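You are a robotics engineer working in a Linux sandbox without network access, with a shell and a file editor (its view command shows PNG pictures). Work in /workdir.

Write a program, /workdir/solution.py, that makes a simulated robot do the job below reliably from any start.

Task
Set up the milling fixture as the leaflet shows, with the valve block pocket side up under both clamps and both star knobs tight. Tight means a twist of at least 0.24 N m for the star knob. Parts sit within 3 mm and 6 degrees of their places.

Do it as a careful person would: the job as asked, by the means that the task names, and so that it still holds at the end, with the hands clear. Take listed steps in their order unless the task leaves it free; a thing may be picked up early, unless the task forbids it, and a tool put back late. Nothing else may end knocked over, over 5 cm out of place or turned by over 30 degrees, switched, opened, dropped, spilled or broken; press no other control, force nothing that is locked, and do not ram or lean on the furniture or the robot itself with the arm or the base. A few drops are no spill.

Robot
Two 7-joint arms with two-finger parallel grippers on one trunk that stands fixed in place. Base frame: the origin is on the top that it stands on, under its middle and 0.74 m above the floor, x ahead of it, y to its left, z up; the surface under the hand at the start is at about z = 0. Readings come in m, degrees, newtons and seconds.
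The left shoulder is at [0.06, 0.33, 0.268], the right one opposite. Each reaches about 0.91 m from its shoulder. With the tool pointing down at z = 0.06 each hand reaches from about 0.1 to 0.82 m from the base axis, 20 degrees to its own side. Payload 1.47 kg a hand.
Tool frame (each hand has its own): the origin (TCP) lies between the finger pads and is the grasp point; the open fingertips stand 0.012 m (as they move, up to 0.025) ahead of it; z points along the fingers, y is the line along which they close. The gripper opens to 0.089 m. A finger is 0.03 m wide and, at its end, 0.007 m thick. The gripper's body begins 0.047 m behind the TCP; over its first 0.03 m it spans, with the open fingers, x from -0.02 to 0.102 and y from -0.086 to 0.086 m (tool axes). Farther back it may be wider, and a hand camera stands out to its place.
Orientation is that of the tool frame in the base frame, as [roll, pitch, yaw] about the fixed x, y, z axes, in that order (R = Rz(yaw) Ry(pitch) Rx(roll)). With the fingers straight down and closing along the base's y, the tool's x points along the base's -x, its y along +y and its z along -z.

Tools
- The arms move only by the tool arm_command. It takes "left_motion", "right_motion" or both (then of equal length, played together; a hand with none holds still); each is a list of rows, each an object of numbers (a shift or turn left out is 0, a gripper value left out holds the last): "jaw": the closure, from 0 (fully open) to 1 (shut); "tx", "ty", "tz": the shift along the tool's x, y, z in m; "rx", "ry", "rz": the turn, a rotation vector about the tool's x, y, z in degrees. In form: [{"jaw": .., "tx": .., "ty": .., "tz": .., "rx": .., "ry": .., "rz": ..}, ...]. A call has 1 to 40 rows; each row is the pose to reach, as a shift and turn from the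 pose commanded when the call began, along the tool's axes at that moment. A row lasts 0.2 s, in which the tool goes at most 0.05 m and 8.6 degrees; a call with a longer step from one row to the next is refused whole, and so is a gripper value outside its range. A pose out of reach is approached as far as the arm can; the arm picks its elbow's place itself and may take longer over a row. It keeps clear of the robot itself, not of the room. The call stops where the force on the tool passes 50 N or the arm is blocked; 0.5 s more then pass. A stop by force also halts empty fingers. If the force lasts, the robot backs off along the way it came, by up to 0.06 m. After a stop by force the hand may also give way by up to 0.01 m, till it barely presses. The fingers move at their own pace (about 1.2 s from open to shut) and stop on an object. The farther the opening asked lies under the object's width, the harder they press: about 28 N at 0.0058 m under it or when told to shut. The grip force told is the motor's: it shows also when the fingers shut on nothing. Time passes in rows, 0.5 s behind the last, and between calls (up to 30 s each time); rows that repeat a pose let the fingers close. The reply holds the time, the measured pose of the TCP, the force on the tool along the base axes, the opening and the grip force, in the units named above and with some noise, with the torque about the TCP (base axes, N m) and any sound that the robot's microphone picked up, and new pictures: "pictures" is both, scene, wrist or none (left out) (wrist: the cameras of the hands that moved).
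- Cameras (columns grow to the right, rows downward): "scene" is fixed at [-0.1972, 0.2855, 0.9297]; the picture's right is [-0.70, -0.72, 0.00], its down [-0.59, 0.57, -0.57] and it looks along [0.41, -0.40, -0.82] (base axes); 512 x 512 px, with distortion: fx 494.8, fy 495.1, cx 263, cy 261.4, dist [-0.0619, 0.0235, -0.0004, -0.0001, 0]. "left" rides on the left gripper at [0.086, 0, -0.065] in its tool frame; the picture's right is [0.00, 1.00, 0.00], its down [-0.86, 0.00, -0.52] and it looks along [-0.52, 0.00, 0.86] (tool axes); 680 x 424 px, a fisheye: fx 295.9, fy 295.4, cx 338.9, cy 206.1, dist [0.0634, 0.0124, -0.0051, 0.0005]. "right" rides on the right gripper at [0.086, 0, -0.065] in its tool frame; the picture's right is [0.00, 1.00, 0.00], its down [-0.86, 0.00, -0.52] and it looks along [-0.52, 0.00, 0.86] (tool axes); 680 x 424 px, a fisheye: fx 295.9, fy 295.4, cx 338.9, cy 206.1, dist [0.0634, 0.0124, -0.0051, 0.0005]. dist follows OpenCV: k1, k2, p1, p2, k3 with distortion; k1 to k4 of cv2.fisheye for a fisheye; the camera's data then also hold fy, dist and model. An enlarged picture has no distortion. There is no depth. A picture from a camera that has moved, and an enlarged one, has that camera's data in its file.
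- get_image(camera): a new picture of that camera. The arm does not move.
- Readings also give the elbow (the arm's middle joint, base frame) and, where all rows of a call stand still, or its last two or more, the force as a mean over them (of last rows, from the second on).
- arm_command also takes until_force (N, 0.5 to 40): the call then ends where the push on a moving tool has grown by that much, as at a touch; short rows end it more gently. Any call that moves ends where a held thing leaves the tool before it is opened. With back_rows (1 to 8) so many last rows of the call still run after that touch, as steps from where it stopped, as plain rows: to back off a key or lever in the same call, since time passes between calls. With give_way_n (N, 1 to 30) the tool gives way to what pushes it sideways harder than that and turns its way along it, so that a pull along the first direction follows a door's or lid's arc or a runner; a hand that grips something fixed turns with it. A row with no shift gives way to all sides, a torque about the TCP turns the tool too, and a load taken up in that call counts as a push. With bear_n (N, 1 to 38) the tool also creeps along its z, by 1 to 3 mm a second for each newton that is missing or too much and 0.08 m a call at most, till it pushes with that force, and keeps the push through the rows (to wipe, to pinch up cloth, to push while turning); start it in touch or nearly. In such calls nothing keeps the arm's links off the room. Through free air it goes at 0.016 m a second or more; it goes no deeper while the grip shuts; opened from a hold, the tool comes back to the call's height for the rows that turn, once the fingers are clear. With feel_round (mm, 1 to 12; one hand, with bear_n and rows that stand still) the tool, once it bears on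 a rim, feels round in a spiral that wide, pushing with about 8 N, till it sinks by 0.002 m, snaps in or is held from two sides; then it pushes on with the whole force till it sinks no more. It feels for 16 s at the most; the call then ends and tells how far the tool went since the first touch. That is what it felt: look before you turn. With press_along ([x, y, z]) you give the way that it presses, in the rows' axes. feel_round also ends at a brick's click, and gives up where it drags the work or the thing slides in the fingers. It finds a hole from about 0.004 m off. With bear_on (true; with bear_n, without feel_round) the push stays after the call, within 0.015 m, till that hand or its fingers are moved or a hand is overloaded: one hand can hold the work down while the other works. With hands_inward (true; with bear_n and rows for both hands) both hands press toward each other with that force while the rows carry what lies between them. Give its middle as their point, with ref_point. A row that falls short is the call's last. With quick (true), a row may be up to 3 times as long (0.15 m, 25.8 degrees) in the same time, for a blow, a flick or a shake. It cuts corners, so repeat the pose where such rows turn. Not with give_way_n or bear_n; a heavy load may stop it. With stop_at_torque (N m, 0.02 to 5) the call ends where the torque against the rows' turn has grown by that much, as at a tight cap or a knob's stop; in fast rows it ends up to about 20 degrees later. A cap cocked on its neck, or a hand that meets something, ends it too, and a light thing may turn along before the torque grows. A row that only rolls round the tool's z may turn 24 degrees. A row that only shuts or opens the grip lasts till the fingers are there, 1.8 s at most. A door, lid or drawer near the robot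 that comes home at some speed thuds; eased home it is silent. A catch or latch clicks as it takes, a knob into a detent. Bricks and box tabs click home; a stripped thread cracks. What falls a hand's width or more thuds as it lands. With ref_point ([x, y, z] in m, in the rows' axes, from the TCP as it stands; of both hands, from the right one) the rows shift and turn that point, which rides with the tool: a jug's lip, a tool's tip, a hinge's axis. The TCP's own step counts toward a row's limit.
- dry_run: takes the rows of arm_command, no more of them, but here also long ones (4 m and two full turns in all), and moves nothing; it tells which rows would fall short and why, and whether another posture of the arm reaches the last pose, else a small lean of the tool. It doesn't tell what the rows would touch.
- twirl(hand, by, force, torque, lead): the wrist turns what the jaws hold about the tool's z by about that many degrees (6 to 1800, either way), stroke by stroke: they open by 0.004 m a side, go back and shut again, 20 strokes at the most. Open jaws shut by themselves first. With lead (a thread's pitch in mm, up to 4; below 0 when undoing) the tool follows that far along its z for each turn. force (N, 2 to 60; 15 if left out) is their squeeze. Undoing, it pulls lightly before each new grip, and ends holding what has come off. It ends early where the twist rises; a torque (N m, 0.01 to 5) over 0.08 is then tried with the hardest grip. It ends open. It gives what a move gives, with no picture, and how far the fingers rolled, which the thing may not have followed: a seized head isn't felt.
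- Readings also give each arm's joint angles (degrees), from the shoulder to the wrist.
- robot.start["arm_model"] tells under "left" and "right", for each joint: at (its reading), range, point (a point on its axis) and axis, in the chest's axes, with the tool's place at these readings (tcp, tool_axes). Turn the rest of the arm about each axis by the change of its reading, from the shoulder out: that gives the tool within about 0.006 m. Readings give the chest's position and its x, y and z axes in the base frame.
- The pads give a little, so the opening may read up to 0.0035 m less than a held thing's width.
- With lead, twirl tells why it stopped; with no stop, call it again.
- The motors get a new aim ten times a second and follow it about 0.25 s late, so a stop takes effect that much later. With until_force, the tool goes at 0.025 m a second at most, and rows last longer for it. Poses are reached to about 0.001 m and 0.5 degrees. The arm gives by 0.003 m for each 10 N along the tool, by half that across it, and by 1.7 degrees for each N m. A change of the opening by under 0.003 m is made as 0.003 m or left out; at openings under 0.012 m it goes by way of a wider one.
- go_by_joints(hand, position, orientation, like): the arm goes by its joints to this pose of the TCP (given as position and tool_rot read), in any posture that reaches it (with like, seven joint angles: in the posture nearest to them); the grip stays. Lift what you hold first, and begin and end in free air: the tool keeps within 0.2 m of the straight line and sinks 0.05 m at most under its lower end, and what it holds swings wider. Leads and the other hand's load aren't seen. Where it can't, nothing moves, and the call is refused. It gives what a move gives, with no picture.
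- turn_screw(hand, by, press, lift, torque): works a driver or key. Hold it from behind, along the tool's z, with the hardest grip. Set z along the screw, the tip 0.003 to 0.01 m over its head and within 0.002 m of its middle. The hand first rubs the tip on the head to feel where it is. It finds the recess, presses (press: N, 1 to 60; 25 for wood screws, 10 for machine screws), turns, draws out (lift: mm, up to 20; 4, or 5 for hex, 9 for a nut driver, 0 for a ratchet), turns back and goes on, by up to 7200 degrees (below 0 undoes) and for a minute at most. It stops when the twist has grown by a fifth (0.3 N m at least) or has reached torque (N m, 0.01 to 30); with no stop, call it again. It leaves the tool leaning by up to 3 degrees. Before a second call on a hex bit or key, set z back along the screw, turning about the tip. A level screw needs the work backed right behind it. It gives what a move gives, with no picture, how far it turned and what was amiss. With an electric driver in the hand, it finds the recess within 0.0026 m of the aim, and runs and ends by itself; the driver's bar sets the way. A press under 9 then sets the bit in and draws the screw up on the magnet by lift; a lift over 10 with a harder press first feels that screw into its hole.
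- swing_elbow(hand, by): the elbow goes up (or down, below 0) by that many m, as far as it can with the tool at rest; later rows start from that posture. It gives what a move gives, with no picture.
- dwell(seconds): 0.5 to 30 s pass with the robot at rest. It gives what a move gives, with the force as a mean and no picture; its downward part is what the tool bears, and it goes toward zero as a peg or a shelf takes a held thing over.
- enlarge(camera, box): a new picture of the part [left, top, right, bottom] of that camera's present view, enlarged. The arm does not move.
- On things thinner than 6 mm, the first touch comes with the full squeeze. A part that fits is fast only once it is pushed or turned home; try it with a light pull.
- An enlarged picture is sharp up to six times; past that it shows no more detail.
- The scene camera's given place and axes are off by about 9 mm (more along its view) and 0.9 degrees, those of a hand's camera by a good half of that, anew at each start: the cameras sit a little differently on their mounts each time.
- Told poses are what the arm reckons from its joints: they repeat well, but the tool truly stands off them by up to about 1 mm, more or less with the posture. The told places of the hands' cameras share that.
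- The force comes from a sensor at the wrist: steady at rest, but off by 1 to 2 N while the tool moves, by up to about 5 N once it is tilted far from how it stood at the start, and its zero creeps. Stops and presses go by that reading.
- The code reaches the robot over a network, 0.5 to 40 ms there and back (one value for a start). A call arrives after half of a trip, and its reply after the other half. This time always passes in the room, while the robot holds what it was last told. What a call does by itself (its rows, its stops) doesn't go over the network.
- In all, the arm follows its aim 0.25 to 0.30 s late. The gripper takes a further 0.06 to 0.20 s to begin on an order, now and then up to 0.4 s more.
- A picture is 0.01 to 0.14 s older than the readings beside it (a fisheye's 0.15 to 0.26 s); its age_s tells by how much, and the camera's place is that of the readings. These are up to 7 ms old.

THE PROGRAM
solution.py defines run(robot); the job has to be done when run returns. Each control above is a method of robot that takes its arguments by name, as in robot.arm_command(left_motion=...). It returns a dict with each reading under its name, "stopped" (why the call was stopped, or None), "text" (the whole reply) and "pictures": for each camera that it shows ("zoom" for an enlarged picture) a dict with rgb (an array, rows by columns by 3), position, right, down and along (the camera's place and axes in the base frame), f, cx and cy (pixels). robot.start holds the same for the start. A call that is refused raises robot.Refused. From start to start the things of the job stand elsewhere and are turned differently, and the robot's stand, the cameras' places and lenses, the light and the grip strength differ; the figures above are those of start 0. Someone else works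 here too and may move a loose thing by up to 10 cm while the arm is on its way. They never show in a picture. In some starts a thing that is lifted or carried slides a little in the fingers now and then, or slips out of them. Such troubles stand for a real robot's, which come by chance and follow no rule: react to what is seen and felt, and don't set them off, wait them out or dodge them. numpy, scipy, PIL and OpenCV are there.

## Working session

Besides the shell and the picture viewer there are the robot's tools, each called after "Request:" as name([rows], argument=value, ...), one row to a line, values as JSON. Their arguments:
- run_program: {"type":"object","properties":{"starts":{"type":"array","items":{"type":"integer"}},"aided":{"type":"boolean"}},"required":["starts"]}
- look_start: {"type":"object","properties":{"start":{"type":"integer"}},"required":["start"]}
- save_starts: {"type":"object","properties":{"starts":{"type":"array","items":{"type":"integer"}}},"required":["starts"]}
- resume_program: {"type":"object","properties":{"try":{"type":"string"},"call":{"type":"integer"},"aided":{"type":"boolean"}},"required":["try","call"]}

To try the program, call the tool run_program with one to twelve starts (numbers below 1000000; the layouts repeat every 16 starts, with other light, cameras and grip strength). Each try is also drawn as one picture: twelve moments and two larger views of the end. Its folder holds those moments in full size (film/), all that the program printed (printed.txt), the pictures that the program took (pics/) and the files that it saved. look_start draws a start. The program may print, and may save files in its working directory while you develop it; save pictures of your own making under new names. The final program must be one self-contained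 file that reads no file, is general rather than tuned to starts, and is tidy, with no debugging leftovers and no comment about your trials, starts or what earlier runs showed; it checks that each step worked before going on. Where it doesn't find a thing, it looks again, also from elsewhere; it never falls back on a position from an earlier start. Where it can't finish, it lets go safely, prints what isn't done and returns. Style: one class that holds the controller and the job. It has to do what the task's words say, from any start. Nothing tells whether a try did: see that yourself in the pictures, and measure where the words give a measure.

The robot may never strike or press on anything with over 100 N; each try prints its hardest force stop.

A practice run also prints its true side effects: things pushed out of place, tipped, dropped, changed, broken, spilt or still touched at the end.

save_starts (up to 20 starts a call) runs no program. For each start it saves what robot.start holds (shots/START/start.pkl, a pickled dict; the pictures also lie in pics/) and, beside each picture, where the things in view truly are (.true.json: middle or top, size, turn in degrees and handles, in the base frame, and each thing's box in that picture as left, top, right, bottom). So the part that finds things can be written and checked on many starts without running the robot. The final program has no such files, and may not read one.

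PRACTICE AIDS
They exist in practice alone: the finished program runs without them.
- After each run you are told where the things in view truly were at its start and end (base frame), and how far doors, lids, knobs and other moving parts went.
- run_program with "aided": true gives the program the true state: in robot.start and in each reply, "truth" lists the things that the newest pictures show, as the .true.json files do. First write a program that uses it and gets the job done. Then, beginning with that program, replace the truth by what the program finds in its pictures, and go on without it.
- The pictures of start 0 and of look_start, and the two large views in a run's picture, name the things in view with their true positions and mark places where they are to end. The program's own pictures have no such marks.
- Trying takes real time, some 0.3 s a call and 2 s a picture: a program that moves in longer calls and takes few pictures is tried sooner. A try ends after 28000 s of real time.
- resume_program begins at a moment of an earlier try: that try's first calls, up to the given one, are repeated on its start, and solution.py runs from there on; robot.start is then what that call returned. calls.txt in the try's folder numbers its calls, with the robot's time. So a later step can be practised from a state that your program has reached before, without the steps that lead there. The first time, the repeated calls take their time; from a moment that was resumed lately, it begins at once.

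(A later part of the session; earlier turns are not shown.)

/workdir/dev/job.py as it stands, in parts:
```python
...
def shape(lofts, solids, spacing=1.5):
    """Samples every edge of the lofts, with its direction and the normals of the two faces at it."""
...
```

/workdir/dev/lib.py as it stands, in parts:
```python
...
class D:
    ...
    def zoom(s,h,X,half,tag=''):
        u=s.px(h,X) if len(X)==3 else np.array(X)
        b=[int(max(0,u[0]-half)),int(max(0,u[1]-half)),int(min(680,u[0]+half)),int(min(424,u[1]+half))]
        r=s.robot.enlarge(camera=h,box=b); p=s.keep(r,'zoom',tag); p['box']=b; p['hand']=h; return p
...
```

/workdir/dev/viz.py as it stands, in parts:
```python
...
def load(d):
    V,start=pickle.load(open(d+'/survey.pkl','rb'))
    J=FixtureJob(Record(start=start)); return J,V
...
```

Request:
run_program(starts=[128,129,130,131,132,133,134,135,137,140,141,142], aided=false)

```text
start 128: the program ran to its end; ended at 1231 s after 593 calls; force stops 0; side effects: none; picture: runs/038_start128/film.png
truly, at the start (base frame, m): rest button middle [0.334, -0.189, 0.013], turned 49.0 degrees; rest button middle [0.107, -0.552, 0.013], turned 30.0 degrees; rest button middle [0.407, -0.529, 0.013], turned -77.0 degrees; thick locating pin middle [0.124, -0.093, 0.023], turned -91.0 degrees; thin locating pin middle [0.336, -0.391, 0.029], turned -89.0 degrees; tooling ball middle [0.131, -0.21, 0.027], turned 47.0 degrees; valve block middle [0.196, 0.205, 0.012], turned -41.0 degrees; heel post middle [0.464, -0.465, 0.01], turned -105.0 degrees; strap clamp middle [0.344, 0.045, 0.006], turned -136.0 degrees; thick washer middle [0.394, -0.338, 0.032], turned -89.0 degrees; heel post middle [0.143, -0.401, 0.028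], turned -108.0 degrees; strap clamp middle [0.36, 0.168, 0.006], turned 47.0 degrees; thick washer middle [0.394, -0.39, 0.032], turned -89.0 degrees; star knob middle [0.328, -0.055, 0.014], turned 31.0 degrees; star knob middle [0.161, 0.059, 0.014], turned -13.0 degrees; leaflet middle [0.554, -0.132, 0.133], turned -89.0 degrees
truly, at the end (base frame, m): rest button middle [0.212, -0.096, 0.03], turned -71.0 degrees; rest button middle [0.23, -0.204, 0.029], turned -162.0 degrees; rest button middle [0.248, -0.096, 0.03], turned -18.0 degrees; thick locating pin middle [0.218, -0.126, 0.039], turned -61.0 degrees; thin locating pin middle [0.218, -0.176, 0.039], turned -30.0 degrees; tooling ball middle [0.286, -0.15, 0.044], turned 27.0 degrees; valve block middle [0.23, -0.15, 0.054], turned -90.0 degrees; heel post middle [0.23, -0.266, 0.045], turned 45.0 degrees; strap clamp middle [0.23, -0.06, 0.072], turned 90.0 degrees; thick washer middle [0.23, -0.066, 0.081], turned 0.0 degrees; heel post middle [0.23, -0.034, 0.045], turned 12.0 degrees; strap clamp middle [0.23, -0.24, 0.072], turned -90.0 degrees; thick washer middle [0.23, -0.234, 0.081], turned -50.0 degrees; star knob middle [0.23, -0.066, 0.098], turned -87.0 degrees; star knob middle [0.23, -0.234, 0.098], turned -28.0 degrees
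The fixture is set up and both knobs are tight.

start 129: the program ran to its end; ended at 1371 s after 690 calls; force stops 0; side effects: none; picture: runs/038_start129/film.png
truly, at the start (base frame, m): rest button middle [0.421, -0.377, 0.013], turned 175.0 degrees; rest button middle [0.155, -0.341, 0.013], turned -136.0 degrees; rest button middle [0.375, -0.214, 0.013], turned -96.0 degrees; thick locating pin middle [0.214, -0.22, 0.023], turned -97.0 degrees; thin locating pin middle [0.275, -0.332, 0.029], turned -88.0 degrees; tooling ball middle [0.422, -0.208, 0.027], turned 38.0 degrees; valve block middle [0.422, 0.366, 0.012], turned 88.0 degrees; heel post middle [0.397, -0.445, 0.028], turned 2.0 degrees; strap clamp middle [0.163, 0.096, 0.006], turned -114.0 degrees; thick washer middle [0.331, -0.278, 0.032], turned -88.0 degrees; heel post middle [0.191, -0.476, 0.028], turned -95.0 degrees; strap clamp middle [0.403, 0.048, 0.006], turned 125.0 degrees; thick washer middle [0.333, -0.33, 0.032], turned -88.0 degrees; star knob middle [0.438, 0.224, 0.014], turned -160.0 degrees; star knob middle [0.196, 0.232, 0.014], turned -130.0 degrees; leaflet middle [0.558, -0.064, 0.133], turned -88.0 degrees
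truly, at the end (base frame, m): rest button middle [0.298, 0.004, 0.029], turned 126.0 degrees; rest button middle [0.28, -0.104, 0.029], turned 38.0 degrees; rest button middle [0.262, 0.004, 0.03], turned 153.0 degrees; thick locating pin middle [0.268, -0.026, 0.039], turned -107.0 degrees; thin locating pin middle [0.268, -0.076, 0.039], turned -81.0 degrees; tooling ball middle [0.336, -0.05, 0.044], turned 98.0 degrees; valve block middle [0.28, -0.05, 0.054], turned -90.0 degrees; heel post middle [0.28, 0.066, 0.045], turned 112.0 degrees; strap clamp middle [0.28, -0.14, 0.072], turned -90.0 degrees; thick washer middle [0.28, 0.034, 0.081], turned -70.0 degrees; heel post middle [0.28, -0.166, 0.045], turned -85.0 degrees; strap clamp middle [0.28, 0.04, 0.072], turned 90.0 degrees; thick washer middle [0.28, -0.134, 0.081], turned -80.0 degrees; star knob middle [0.28, -0.134, 0.098], turned 69.0 degrees; star knob middle [0.28, 0.034, 0.098], turned -152.0 degrees
The fixture is set up and both knobs are tight.

start 130: the program ran to its end; ended at 1268 s after 632 calls; force stops 0; side effects: none; picture: runs/038_start130/film.png
truly, at the start (base frame, m): rest button middle [0.455, 0.02, 0.013], turned -155.0 degrees; rest button middle [0.155, -0.345, 0.013], turned 146.0 degrees; rest button middle [0.397, -0.335, 0.013], turned -7.0 degrees; thick locating pin middle [0.133, -0.16, 0.023], turned 112.0 degrees; thin locating pin middle [0.295, -0.214, 0.029], turned -90.0 degrees; tooling ball middle [0.224, -0.113, 0.027], turned -109.0 degrees; valve block middle [0.233, 0.263, 0.012], turned 87.0 degrees; heel post middle [0.185, 0.002, 0.028], turned 54.0 degrees; strap clamp middle [0.463, 0.336, 0.006], turned 59.0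 degrees; thick washer middle [0.353, -0.162, 0.032], turned -90.0 degrees; heel post middle [0.41, -0.069, 0.028], turned -59.0 degrees; strap clamp middle [0.393, 0.22, 0.006], turned 159.0 degrees; thick washer middle [0.353, -0.214, 0.032], turned -90.0 degrees; star knob middle [0.385, 0.405, 0.014], turned 39.0 degrees; star knob middle [0.379, 0.058, 0.014], turned -177.0 degrees; fixture parts holder middle [0.295, -0.24, 0.017], turned -90.0 degrees
truly, at the end (base frame, m): rest button middle [0.262, 0.104, 0.03], turned 116.0 degrees; rest button middle [0.28, -0.004, 0.029], turned -114.0 degrees; rest button middle [0.298, 0.104, 0.029], turned -48.0 degrees; thick locating pin middle [0.268, 0.074, 0.039], turned 82.0 degrees; thin locating pin middle [0.268, 0.024, 0.039], turned -76.0 degrees; tooling ball middle [0.336, 0.05, 0.044], turned -18.0 degrees; valve block middle [0.28, 0.049, 0.054], turned -90.0 degrees; heel post middle [0.28, 0.166, 0.045], turned 134.0 degrees; strap clamp middle [0.28, -0.04, 0.072], turned -90.0 degrees; thick washer middle [0.28, 0.134, 0.081], turned -70.0 degrees; heel post middle [0.28, -0.066, 0.045], turned -100.0 degrees; strap clamp middle [0.28, 0.14, 0.072], turned 90.0 degrees; thick washer middle [0.28, -0.034, 0.081], turned -90.0 degrees; star knob middle [0.28, -0.034, 0.098], turned -86.0 degrees; star knob middle [0.28, 0.134, 0.098], turned 103.0 degrees
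The fixture is set up and both knobs are tight.

start 131: the program ran to its end; ended at 1523 s after 763 calls; force stops 0; side effects: none; picture: runs/038_start131/film.png
truly, at the start (base frame, m): rest button middle [0.265, 0.149, 0.013], turned -143.0 degrees; rest button middle [0.094, -0.007, 0.013], turned 123.0 degrees; rest button middle [0.336, 0.27, 0.013], turned 160.0 degrees; thick locating pin middle [0.415, -0.055, 0.023], turned -165.0 degrees; thin locating pin middle [0.313, 0.042, 0.029], turned -87.0 degrees; tooling ball middle [0.167, 0.141, 0.027], turned -178.0 degrees; valve block middle [0.05, 0.513, 0.012], turned -82.0 degrees; heel post middle [0.219, 0.063, 0.028], turned -87.0 degrees; strap clamp middle [0.162, 0.718, 0.006], turned -68.0 degrees; thick washer middle [0.368, 0.097, 0.032], turned -87.0 degrees; heel post middle [0.217, -0.113, 0.028], turned 174.0 degrees; strap clamp middle [0.344, 0.494, 0.006], turned -21.0 degrees; thick washer middle [0.371, 0.045, 0.032], turned -87.0 degrees; star knob middle [0.334, 0.4, 0.014], turned 130.0 degrees; star knob middle [0.376, 0.624, 0.014], turned 62.0 degrees; leaflet middle [0.537, 0.307, 0.133], turned -84.0 degrees
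truly, at the end (base frame, m): rest button middle [0.248, 0.354, 0.029], turned -163.0 degrees; rest button middle [0.23, 0.246, 0.029], turned 41.0 degrees; rest button middle [0.212, 0.354, 0.03], turned 160.0 degrees; thick locating pin middle [0.218, 0.324, 0.039], turned -136.0 degrees; thin locating pin middle [0.218, 0.274, 0.039], turned 170.0 degrees; tooling ball middle [0.286, 0.3, 0.044], turned 101.0 degrees; valve block middle [0.23, 0.299, 0.054], turned -90.0 degrees; heel post middle [0.23, 0.416, 0.045], turned 32.0 degrees; strap clamp middle [0.23, 0.21, 0.072], turned -90.0 degrees; thick washer middle [0.23, 0.384, 0.081], turned 0.0 degrees; heel post middle [0.23, 0.184, 0.045], turned -177.0 degrees; strap clamp middle [0.23, 0.39, 0.072], turned 90.0 degrees; thick washer middle [0.23, 0.216, 0.081], turned -70.0 degrees; star knob middle [0.23, 0.384, 0.098], turned 119.0 degrees; star knob middle [0.23, 0.216, 0.098], turned -56.0 degrees
The fixture is set up and both knobs are tight.

start 132: the program ran to its end; ended at 1347 s after 720 calls; force stops 0; side effects: none; picture: runs/038_start132/film.png
truly, at the start (base frame, m): rest button middle [0.378, -0.23, 0.013], turned -10.0 degrees; rest button middle [0.433, -0.518, 0.013], turned -74.0 degrees; rest button middle [0.089, -0.453, 0.013], turned 151.0 degrees; thick locating pin middle [0.061, -0.531, 0.006], turned -82.0 degrees; thin locating pin middle [0.173, -0.532, 0.029], turned -97.0 degrees; tooling ball middle [0.255, -0.64, 0.027], turned -75.0 degrees; valve block middle [0.158, 0.043, 0.012], turned -175.0 degrees; heel post middle [0.066, -0.624, 0.028], turned 121.0 degrees; strap clamp middle [0.239, -0.039, 0.006], turned 18.0 degrees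; thick washer middle [0.238, -0.488, 0.032], turned -97.0 degrees; heel post middle [0.175, -0.324, 0.028], turned 95.0 degrees; strap clamp middle [0.249, 0.151, 0.006], turned -85.0 degrees; thick washer middle [0.231, -0.54, 0.032], turned -97.0 degrees; star knob middle [0.353, 0.019, 0.014], turned -145.0 degrees; star knob middle [0.38, -0.283, 0.014], turned -98.0 degrees; leaflet middle [0.548, -0.255, 0.133], turned -99.0 degrees
truly, at the end (base frame, m): rest button middle [0.262, -0.196, 0.03], turned -131.0 degrees; rest button middle [0.28, -0.304, 0.029], turned 74.0 degrees; rest button middle [0.298, -0.196, 0.029], turned 120.0 degrees; thin locating pin middle [0.268, -0.276, 0.039], turned 12.0 degrees; tooling ball middle [0.336, -0.25, 0.044], turned -55.0 degrees; valve block middle [0.28, -0.25, 0.054], turned -90.0 degrees; heel post middle [0.28, -0.366, 0.045], turned -14.0 degrees; strap clamp middle [0.28, -0.16, 0.072], turned 90.0 degrees; thick washer middle [0.28, -0.166, 0.081], turned -10.0 degrees; heel post middle [0.28, -0.134, 0.045], turned -165.0 degrees; strap clamp middle [0.28, -0.34, 0.072], turned -90.0 degrees; thick washer middle [0.28, -0.334, 0.081], turned -50.0 degrees; star knob middle [0.28, -0.334, 0.098], turned 171.0 degrees; star knob middle [0.28, -0.166, 0.098], turned -28.0 degrees
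The fixture is set up and both knobs are tight.

start 133: the program ran to its end; ended at 1216 s after 561 calls; force stops 0; side effects: none; picture: runs/038_start133/film.png
truly, at the start (base frame, m): rest button middle [0.268, -0.28, 0.013], turned 156.0 degrees; rest button middle [0.179, 0.21, 0.013], turned 17.0 degrees; rest button middle [0.208, -0.274, 0.013], turned -140.0 degrees; thick locating pin middle [0.123, -0.039, 0.023], turned 100.0 degrees; thin locating pin middle [0.295, -0.114, 0.029], turned -90.0 degrees; tooling ball middle [0.149, 0.044, 0.027], turned -25.0 degrees; valve block middle [0.178, 0.526, 0.012], turned 34.0 degrees; heel post middle [0.171, 0.118, 0.028], turned 69.0 degrees; strap clamp middle [0.374, 0.332, 0.006], turned -168.0 degrees; thick washer middle [0.353, -0.062, 0.032], turned -90.0 degrees; heel post middle [0.396, -0.023, 0.028], turned -90.0 degrees; strap clamp middle [0.266, 0.345, 0.006], turned -46.0 degrees; thick washer middle [0.353, -0.114, 0.032], turned -90.0 degrees; star knob middle [0.531, 0.466, 0.014], turned -69.0 degrees; star knob middle [0.409, 0.209, 0.014], turned 149.0 degrees; fixture parts holder middle [0.295, -0.14, 0.017], turned -90.0 degrees
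truly, at the end (base frame, m): rest button middle [0.298, 0.204, 0.029], turned 155.0 degrees; rest button middle [0.262, 0.204, 0.03], turned -110.0 degrees; rest button middle [0.28, 0.096, 0.029], turned 80.0 degrees; thick locating pin middle [0.268, 0.174, 0.039], turned 110.0 degrees; thin locating pin middle [0.268, 0.124, 0.039], turned -111.0 degrees; tooling ball middle [0.336, 0.15, 0.044], turned 15.0 degrees; valve block middle [0.28, 0.15, 0.054], turned -90.0 degrees; heel post middle [0.28, 0.266, 0.045], turned 128.0 degrees; strap clamp middle [0.28, 0.06, 0.072], turned -90.0 degrees; thick washer middle [0.28, 0.234, 0.081], turned -60.0 degrees; heel post middle [0.28, 0.034, 0.045], turned -39.0 degrees; strap clamp middle [0.28, 0.239, 0.072], turned 90.0 degrees; thick washer middle [0.28, 0.066, 0.081], turned -80.0 degrees; star knob middle [0.28, 0.066, 0.098], turned 160.0 degrees; star knob middle [0.28, 0.234, 0.098], turned 170.0 degrees
The fixture is set up and both knobs are tight.

start 134: the program ran to its end; ended at 1628 s after 878 calls; force stops 0; side effects: none; picture: runs/038_start134/film.png
truly, at the start (base frame, m): rest button middle [0.165, -0.155, 0.013], turned 161.0 degrees; rest button middle [0.379, -0.457, 0.013], turned 3.0 degrees; rest button middle [0.175, -0.282, 0.013], turned -47.0 degrees; thick locating pin middle [0.406, 0.018, 0.023], turned -164.0 degrees; thin locating pin middle [0.381, -0.315, 0.029], turned -100.0 degrees; tooling ball middle [0.277, -0.373, 0.027], turned 90.0 degrees; valve block middle [0.116, 0.171, 0.012], turned 118.0 degrees; heel post middle [0.146, -0.208, 0.028], turned -164.0 degrees; strap clamp middle [0.297, 0.401, 0.006], turned -3.0 degrees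; thick washer middle [0.448, -0.274, 0.032], turned -100.0 degrees; heel post middle [0.366, -0.188, 0.028], turned 32.0 degrees; strap clamp middle [0.397, -0.074, 0.006], turned 70.0 degrees; thick washer middle [0.438, -0.326, 0.032], turned -100.0 degrees; star knob middle [0.32, 0.114, 0.014], turned -81.0 degrees; star knob middle [0.353, 0.23, 0.014], turned -168.0 degrees; leaflet middle [0.574, 0.047, 0.133], turned -87.0 degrees
truly, at the end (base frame, m): rest button middle [0.262, 0.004, 0.03], turned 118.0 degrees; rest button middle [0.298, 0.004, 0.03], turned 73.0 degrees; rest button middle [0.28, -0.104, 0.029], turned -169.0 degrees; thick locating pin middle [0.268, -0.026, 0.039], turned 157.0 degrees; thin locating pin middle [0.268, -0.076, 0.039], turned 61.0 degrees; tooling ball middle [0.336, -0.05, 0.044], turned 101.0 degrees; valve block middle [0.28, -0.05, 0.054], turned -90.0 degrees; heel post middle [0.28, -0.166, 0.045], turned 77.0 degrees; strap clamp middle [0.28, -0.14, 0.072], turned -90.0 degrees; thick washer middle [0.28, 0.033, 0.081], turned -50.0 degrees; heel post middle [0.28, 0.066, 0.045], turned 143.0 degrees; strap clamp middle [0.28, 0.04, 0.072], turned 90.0 degrees; thick washer middle [0.28, -0.134, 0.081], turned 4.0 degrees; star knob middle [0.28, 0.034, 0.098], turned -138.0 degrees; star knob middle [0.28, -0.134, 0.098], turned -96.0 degrees
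The fixture is set up and both knobs are tight.

start 135: the program ran to its end; ended at 1382 s after 724 calls; force stops 0; side effects: none; picture: runs/038_start135/film.png
truly, at the start (base frame, m): rest button middle [0.466, -0.346, 0.013], turned -46.0 degrees; rest button middle [0.186, -0.623, 0.013], turned 85.0 degrees; rest button middle [0.171, -0.325, 0.013], turned 179.0 degrees; thick locating pin middle [0.113, -0.568, 0.023], turned -118.0 degrees; thin locating pin middle [0.318, -0.495, 0.029], turned -81.0 degrees; tooling ball middle [0.362, -0.683, 0.027], turned 18.0 degrees; valve block middle [0.144, -0.007, 0.012], turned -41.0 degrees; heel post middle [0.136, -0.469, 0.028], turned 119.0 degrees; strap clamp middle [0.361, 0.187, 0.006], turned -22.0 degrees; thick washer middle [0.367, -0.435, 0.032], turned -81.0 degrees; heel post middle [0.326, -0.667, 0.01], turned -7.0 degrees; strap clamp middle [0.149, -0.242, 0.006], turned 93.0 degrees; thick washer middle [0.375, -0.486, 0.032], turned -81.0 degrees; star knob middle [0.305, -0.089, 0.014], turned -131.0 degrees; star knob middle [0.158, -0.16, 0.014], turned 94.0 degrees; leaflet middle [0.595, -0.301, 0.133], turned -89.0 degrees
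truly, at the end (base frame, m): rest button middle [0.262, -0.196, 0.03], turned -86.0 degrees; rest button middle [0.28, -0.304, 0.029], turned 162.0 degrees; rest button middle [0.298, -0.196, 0.029], turned -71.0 degrees; thick locating pin middle [0.268, -0.226, 0.039], turned -67.0 degrees; thin locating pin middle [0.268, -0.276, 0.039], turned -23.0 degrees; tooling ball middle [0.336, -0.25, 0.044], turned 65.0 degrees; valve block middle [0.28, -0.25, 0.054], turned -90.0 degrees; heel post middle [0.28, -0.134, 0.045], turned -101.0 degrees; strap clamp middle [0.28, -0.34, 0.072], turned -90.0 degrees; thick washer middle [0.28, -0.166, 0.081], turned -20.0 degrees; heel post middle [0.28, -0.366, 0.045], turned 163.0 degrees; strap clamp middle [0.28, -0.16, 0.072], turned 90.0 degrees; thick washer middle [0.279, -0.334, 0.081], turned -49.0 degrees; star knob middle [0.28, -0.334, 0.098], turned -154.0 degrees; star knob middle [0.28, -0.166, 0.098], turned 29.0 degrees
The fixture is set up and both knobs are tight.

start 137: the program ran to its end; ended at 1146 s after 543 calls; force stops 0; side effects: none; picture: runs/038_start137/film.png
truly, at the start (base frame, m): rest button middle [0.144, 0.057, 0.013], turned 45.0 degrees; rest button middle [0.135, -0.217, 0.013], turned 113.0 degrees; rest button middle [0.435, -0.211, 0.013], turned 137.0 degrees; thick locating pin middle [0.431, -0.178, 0.023], turned 88.0 degrees; thin locating pin middle [0.28, -0.323, 0.029], turned -88.0 degrees; tooling ball middle [0.181, -0.262, 0.027], turned -107.0 degrees; valve block middle [0.244, 0.331, 0.012], turned -12.0 degrees; heel post middle [0.398, -0.294, 0.028], turned 10.0 degrees; strap clamp middle [0.242, 0.153, 0.006], turned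 -135.0 degrees; thick washer middle [0.336, -0.27, 0.032], turned -88.0 degrees; heel post middle [0.425, -0.356, 0.028], turned 162.0 degrees; strap clamp middle [0.419, 0.072, 0.006], turned 97.0 degrees; thick washer middle [0.338, -0.322, 0.032], turned -88.0 degrees; star knob middle [0.402, -0.07, 0.014], turned -71.0 degrees; star knob middle [0.388, 0.216, 0.014], turned -2.0 degrees; leaflet middle [0.586, 0.044, 0.133], turned -98.0 degrees
truly, at the end (base frame, m): rest button middle [0.262, 0.004, 0.03], turned 48.0 degrees; rest button middle [0.28, -0.104, 0.029], turned 2.0 degrees; rest button middle [0.298, 0.004, 0.03], turned 167.0 degrees; thick locating pin middle [0.268, -0.026, 0.039], turned 136.0 degrees; thin locating pin middle [0.268, -0.076, 0.039], turned -80.0 degrees; tooling ball middle [0.336, -0.05, 0.044], turned -118.0 degrees; valve block middle [0.28, -0.05, 0.054], turned -90.0 degrees; heel post middle [0.28, 0.066, 0.045], turned -20.0 degrees; strap clamp middle [0.28, 0.04, 0.072], turned 90.0 degrees; thick washer middle [0.28, 0.034, 0.081], turned -71.0 degrees; heel post middle [0.28, -0.166, 0.045], turned -108.0 degrees; strap clamp middle [0.28, -0.14, 0.072], turned -90.0 degrees; thick washer middle [0.28, -0.134, 0.081], turned -80.0 degrees; star knob middle [0.28, 0.034, 0.098], turned -80.0 degrees; star knob middle [0.28, -0.134, 0.098], turned -97.0 degrees
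The fixture is set up and both knobs are tight.

start 140: the program ran to its end; ended at 1462 s after 701 calls; force stops 0; side effects: none; picture: runs/038_start140/film.png
truly, at the start (base frame, m): rest button middle [0.247, -0.578, 0.013], turned 8.0 degrees; rest button middle [0.406, -0.416, 0.013], turned -6.0 degrees; rest button middle [0.17, -0.302, 0.013], turned 30.0 degrees; thick locating pin middle [0.124, -0.461, 0.023], turned -48.0 degrees; thin locating pin middle [0.293, -0.393, 0.029], turned -95.0 degrees; tooling ball middle [0.347, -0.561, 0.027], turned 152.0 degrees; valve block middle [0.075, 0.149, 0.012], turned 90.0 degrees; heel post middle [0.325, -0.308, 0.01], turned 87.0 degrees; strap clamp middle [0.418, -0.097, 0.006], turned -23.0 degrees; thick washer middle [0.355, -0.346, 0.032], turned -95.0 degrees; heel post middle [0.402, -0.545, 0.01], turned 56.0 degrees; strap clamp middle [0.126, 0.014, 0.006], turned 40.0 degrees; thick washer middle [0.351, -0.398, 0.032], turned -95.0 degrees; star knob middle [0.591, 0.075, 0.014], turned -9.0 degrees; star knob middle [0.31, 0.091, 0.014], turned -89.0 degrees; leaflet middle [0.597, -0.242, 0.133], turned -90.0 degrees
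truly, at the end (base frame, m): rest button middle [0.28, -0.204, 0.029], turned 118.0 degrees; rest button middle [0.298, -0.096, 0.03], turned -6.0 degrees; rest button middle [0.262, -0.096, 0.03], turned -40.0 degrees; thick locating pin middle [0.268, -0.126, 0.039], turned -29.0 degrees; thin locating pin middle [0.268, -0.176, 0.039], turned -50.0 degrees; tooling ball middle [0.336, -0.15, 0.044], turned -168.0 degrees; valve block middle [0.28, -0.15, 0.054], turned -90.0 degrees; heel post middle [0.28, -0.266, 0.045], turned -126.0 degrees; strap clamp middle [0.28, -0.06, 0.072], turned 90.0 degrees; thick washer middle [0.28, -0.067, 0.081], turned -39.0 degrees; heel post middle [0.28, -0.034, 0.045], turned 15.0 degrees; strap clamp middle [0.28, -0.24, 0.072], turned -90.0 degrees; thick washer middle [0.28, -0.234, 0.081], turned -60.0 degrees; star knob middle [0.28, -0.234, 0.098], turned 153.0 degrees; star knob middle [0.28, -0.066, 0.098], turned -146.0 degrees
The fixture is set up and both knobs are tight.

start 141: the program ran to its end; ended at 1400 s after 706 calls; force stops 0; side effects: none; picture: runs/038_start141/film.png
truly, at the start (base frame, m): rest button middle [0.452, -0.31, 0.013], turned 3.0 degrees; rest button middle [0.155, -0.154, 0.013], turned 10.0 degrees; rest button middle [0.176, -0.452, 0.013], turned 7.0 degrees; thick locating pin middle [0.422, -0.026, 0.023], turned -44.0 degrees; thin locating pin middle [0.302, -0.37, 0.029], turned -89.0 degrees; tooling ball middle [0.396, -0.474, 0.027], turned 81.0 degrees; valve block middle [0.145, 0.135, 0.012], turned 157.0 degrees; heel post middle [0.181, -0.24, 0.028], turned -134.0 degrees; strap clamp middle [0.486, 0.19, 0.006], turned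 -174.0 degrees; thick washer middle [0.359, -0.317, 0.032], turned -89.0 degrees; heel post middle [0.219, -0.567, 0.028], turned 132.0 degrees; strap clamp middle [0.288, 0.067, 0.006], turned -138.0 degrees; thick washer middle [0.36, -0.369, 0.032], turned -89.0 degrees; star knob middle [0.281, 0.197, 0.014], turned 35.0 degrees; star knob middle [0.162, -0.105, 0.014], turned 108.0 degrees; leaflet middle [0.58, -0.158, 0.133], turned -89.0 degrees
truly, at the end (base frame, m): rest button middle [0.298, -0.096, 0.03], turned 24.0 degrees; rest button middle [0.262, -0.096, 0.03], turned -41.0 degrees; rest button middle [0.28, -0.204, 0.029], turned 136.0 degrees; thick locating pin middle [0.268, -0.126, 0.039], turned -66.0 degrees; thin locating pin middle [0.268, -0.176, 0.039], turned -100.0 degrees; tooling ball middle [0.336, -0.15, 0.044], turned 80.0 degrees; valve block middle [0.28, -0.15, 0.054], turned -90.0 degrees; heel post middle [0.28, -0.034, 0.045], turned 105.0 degrees; strap clamp middle [0.28, -0.24, 0.072], turned -90.0 degrees; thick washer middle [0.28, -0.067, 0.081], turned -81.0 degrees; heel post middle [0.28, -0.266, 0.045], turned -125.0 degrees; strap clamp middle [0.28, -0.06, 0.072], turned 90.0 degrees; thick washer middle [0.28, -0.234, 0.081], turned -60.0 degrees; star knob middle [0.28, -0.234, 0.098], turned -58.0 degrees; star knob middle [0.28, -0.066, 0.098], turned 41.0 degrees
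The fixture is set up and both knobs are tight.

start 142: the program ran to its end; ended at 1611 s after 806 calls; force stops 0; side effects: none; picture: runs/038_start142/film.png
truly, at the start (base frame, m): rest button middle [0.297, -0.01, 0.008], turned -179.0 degrees; rest button middle [0.157, -0.17, 0.013], turned -164.0 degrees; rest button middle [0.194, -0.068, 0.013], turned 115.0 degrees; thick locating pin middle [0.392, -0.01, 0.023], turned 15.0 degrees; thin locating pin middle [0.295, -0.114, 0.029], turned -90.0 degrees; tooling ball middle [0.4, 0.03, 0.027], turned -141.0 degrees; valve block middle [0.206, 0.402, 0.012], turned 166.0 degrees; heel post middle [0.221, -0.271, 0.01], turned 175.0 degrees; strap clamp middle [0.552, 0.503, 0.006], turned 145.0 degrees; thick washer middle [0.353, -0.062, 0.032], turned -90.0 degrees; heel post middle [0.401, -0.086, 0.028], turned 2.0 degrees; strap clamp middle [0.376, 0.233, 0.006], turned -84.0 degrees; thick washer middle [0.353, -0.114, 0.032], turned -90.0 degrees; star knob middle [0.063, 0.161, 0.014], turned 87.0 degrees; star knob middle [0.359, 0.372, 0.014], turned 96.0 degrees; leaflet middle [0.539, 0.211, 0.133], turned -86.0 degrees
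truly, at the end (base frame, m): rest button middle [0.28, 0.096, 0.029], turned -74.0 degrees; rest button middle [0.298, 0.204, 0.029], turned 176.0 degrees; rest button middle [0.262, 0.204, 0.03], turned -47.0 degrees; thick locating pin middle [0.268, 0.174, 0.039], turned 15.0 degrees; thin locating pin middle [0.268, 0.124, 0.039], turned -19.0 degrees; tooling ball middle [0.336, 0.15, 0.044], turned 160.0 degrees; valve block middle [0.28, 0.149, 0.054], turned -90.0 degrees; heel post middle [0.28, 0.034, 0.045], turned -79.0 degrees; strap clamp middle [0.28, 0.06, 0.072], turned -90.0 degrees; thick washer middle [0.28, 0.234, 0.081], turned -59.0 degrees; heel post middle [0.28, 0.266, 0.045], turned 92.0 degrees; strap clamp middle [0.28, 0.24, 0.072], turned 90.0 degrees; thick washer middle [0.28, 0.066, 0.081], turned -80.0 degrees; star knob middle [0.28, 0.066, 0.098], turned 101.0 degrees; star knob middle [0.28, 0.234, 0.098], turned 81.0 degrees
The fixture is set up and both knobs are tight.
```

View /workdir/runs/038_start132/film.png

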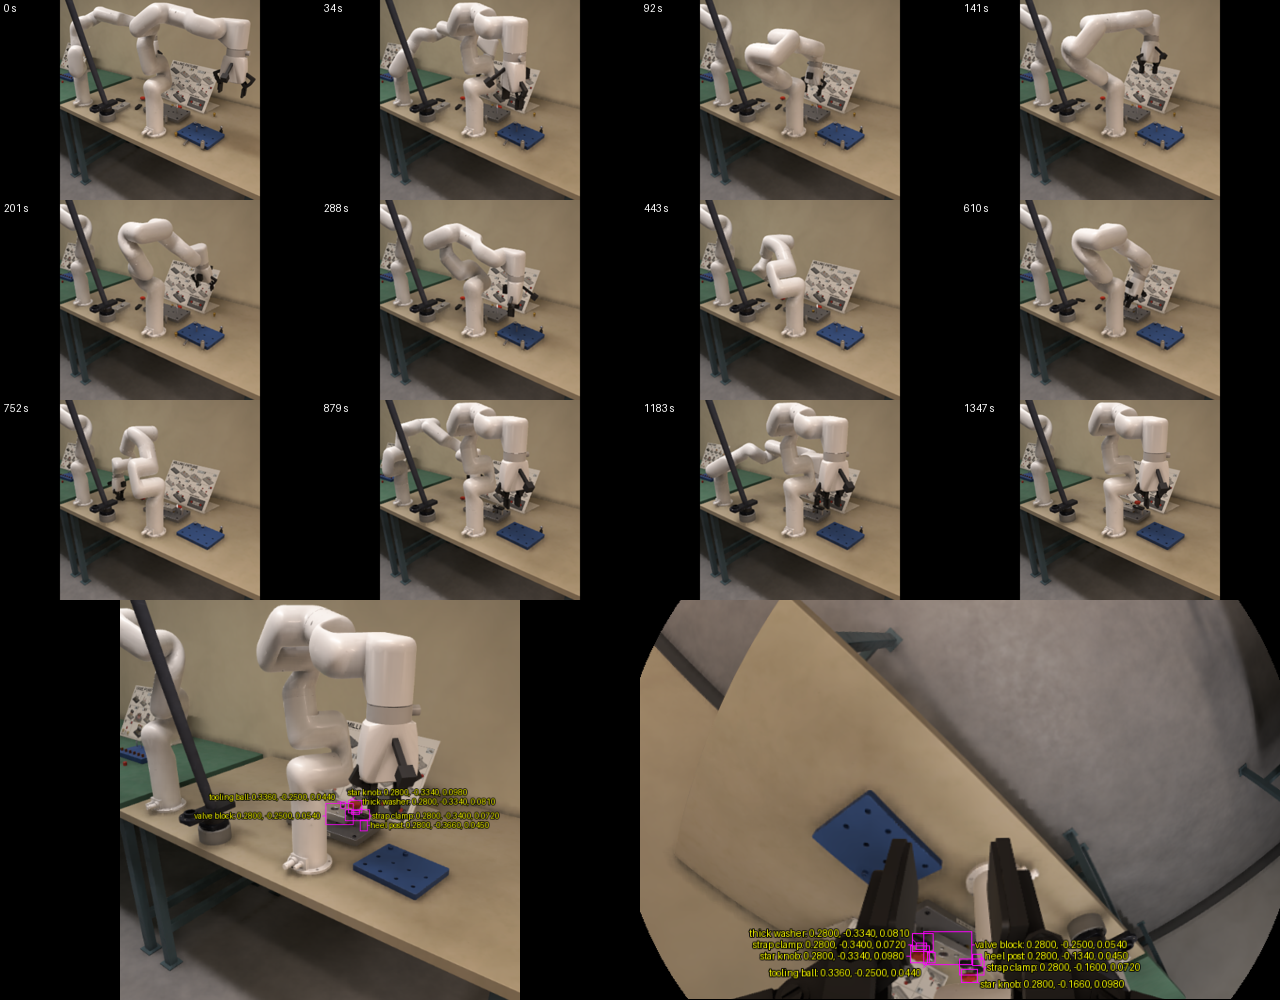

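```bash
cd /workdir && ls runs/038_start132 runs/038_start132/film; ls runs/038_start132/pics | grep png | wc -l; head -5 runs/038_start132/calls.txt; for d in runs/038_*; do echo $d twirls $(grep -c twirl $d/calls.txt) pics $(ls $d/pics | grep -c png) ; done; cat runs/038_start132/printed.txt
```

```text
runs/038_start132:
calls.txt
film
film.png
pics
printed.txt
solution.py

runs/038_start132/film:
00_0s.png
01_34s.png
02_92s.png
03_141s.png
04_201s.png
05_288s.png
06_443s.png
07_610s.png
08_752s.png
09_879s.png
10_1183s.png
11_1347s.png
126
1 1.3 s arm_command
2 2.0 s arm_command
3 3.5 s go_by_joints
4 5.1 s arm_command
5 6.1 s dwell
runs/038_start128 twirls 6 pics 96
runs/038_start129 twirls 6 pics 108
runs/038_start130 twirls 6 pics 106
runs/038_start131 twirls 6 pics 122
runs/038_start132 twirls 6 pics 126
runs/038_start133 twirls 6 pics 94
runs/038_start134 twirls 6 pics 142
runs/038_start135 twirls 6 pics 114
runs/038_start137 twirls 6 pics 92
runs/038_start140 twirls 6 pics 119
runs/038_start141 twirls 6 pics 114
runs/038_start142 twirls 6 pics 115
The fixture is set up and both knobs are tight.
```

```bash
cd /workdir && ls runs/038_start132/pics | grep png | tr '\n' ' '; python3 - <<'E'
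import json,glob,os,numpy as np,cv2
d='runs/038_start132/pics'
out=[]
for j in sorted(glob.glob(d+'/*.json')):
    if j.endswith('true.json'): continue
    c=json.load(open(j))
    if not out: print(c.keys())
    out.append((j,c))
print(len(out)); print(out[-1])
E
```

```text
000_left.png 000_right.png 000_scene.png 007_left.png 010_left.png 014_zoom.png 018_zoom.png 021_zoom.png 029_zoom.png 033_zoom.png 043_right.png 047_zoom.png 051_zoom.png 054_zoom.png 058_zoom.png 062_zoom.png 066_right.png 069_zoom.png 073_zoom.png 077_zoom.png 081_zoom.png 086_zoom.png 090_zoom.png 093_zoom.png 097_zoom.png 101_zoom.png 106_zoom.png 110_zoom.png 113_zoom.png 117_zoom.png 120_zoom.png 124_zoom.png 128_zoom.png 133_zoom.png 136_zoom.png 142_zoom.png 145_zoom.png 152_zoom.png 158_zoom.png 164_zoom.png 170_zoom.png 174_zoom.png 178_zoom.png 181_zoom.png 185_zoom.png 188_zoom.png 191_zoom.png 194_zoom.png 197_zoom.png 200_zoom.png 204_zoom.png 207_zoom.png 210_zoom.png 213_zoom.png 223_zoom.png 234_zoom.png 243_zoom.png 247_zoom.png 259_zoom.png 271_zoom.png 274_zoom.png 280_zoom.png 284_zoom.png 292_zoom.png 306_zoom.png 312_zoom.png 316_zoom.png 325_zoom.png 341_zoom.png 344_zoom.png 347_zoom.png 366_zoom.png 379_zoom.png 384_zoom.png 388_zoom.png 399_zoom.png 413_zoom.png 419_zoom.png 423_zoom.png 430_zoom.png 440_zoom.png 447_zoom.png 451_zoom.png 458_zoom.png 472_zoom.png 478_zoom.png 482_zoom.png 490_zoom.png 507_zoom.png 511_zoom.png 519_zoom.png 528_zoom.png 534_zoom.png 538_zoom.png 546_zoom.png 555_zoom.png 561_zoom.png 565_zoom.png 570_zoom.png 582_zoom.png 588_zoom.png 592_zoom.png 599_zoom.png 610_zoom.png 616_zoom.png 620_zoom.png 628_zoom.png 638_zoom.png 644_zoom.png 649_zoom.png 662_zoom.png 672_zoom.png 683_zoom.png 689_zoom.png 694_zoom.png 701_zoom.png 714_zoom.png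 717_zoom.png 720_zoom.png 729_zoom.png 735_zoom.png 740_zoom.png 751_zoom.png 765_zoom.png 771_zoom.png 775_zoom.png dict_keys(['position', 'right', 'down', 'along', 'f', 'cx', 'cy', 'fy', 'dist', 'model', 'age_s'])
126
('runs/038_start132/pics/775_zoom.json', {'position': [0.4429, -0.25, 0.158], 'right': [0.0057, -1.0, -0.0009], 'down': [-0.751, -0.0049, 0.6602], 'along': [-0.6602, -0.0032, -0.751], 'f': 1511.4, 'cx': 366.6, 'cy': 194.4, 'age_s': 0.212})
```

```bash
cd /workdir && python3 - <<'E'
import json,glob,numpy as np,cv2
d='runs/038_start132/pics'
P=np.array([0.268,-0.226,0.045])
tiles=[]
for j in sorted(glob.glob(d+'/*zoom.json')):
    n=int(j.split('/')[-1][:3])
    if n<330: continue
    c=json.load(open(j)); im=cv2.imread(j[:-5]+'.png')
    v=P-np.array(c['position']); z=v@c['along']
    u=c['cx']+c['f']*(v@c['right'])/z; w=c['cy']+c['f']*(v@c['down'])/z
    if z>0 and 20<u<im.shape[1]-20 and 20<w<im.shape[0]-20 and z<0.3:
        im=im.copy(); cv2.circle(im,(int(u),int(w)),int(c['f']*0.016/z),(0,255,0),1)
        im=cv2.resize(im,(400,int(400*im.shape[0]/im.shape[1])))
        t=np.zeros((300,400,3),np.uint8); h=min(300,im.shape[0]); t[:h]=im[:h]
        cv2.putText(t,str(n),(5,20),0,0.7,(0,255,255),2); tiles.append((n,t))
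print([n for n,_ in tiles])
sel=[t for n,t in tiles][:9]+[t for n,t in tiles][-3:]
while len(sel)%4: sel.append(np.zeros((300,400,3),np.uint8))
cv2.imwrite('tmp/pin132.png',np.vstack([np.hstack(sel[i:i+4]) for i in range(0,len(sel),4)]))
E
```

```text
[379, 384, 388, 440, 447, 451, 472, 478, 482, 555, 561, 565, 689, 765, 771, 775]
```

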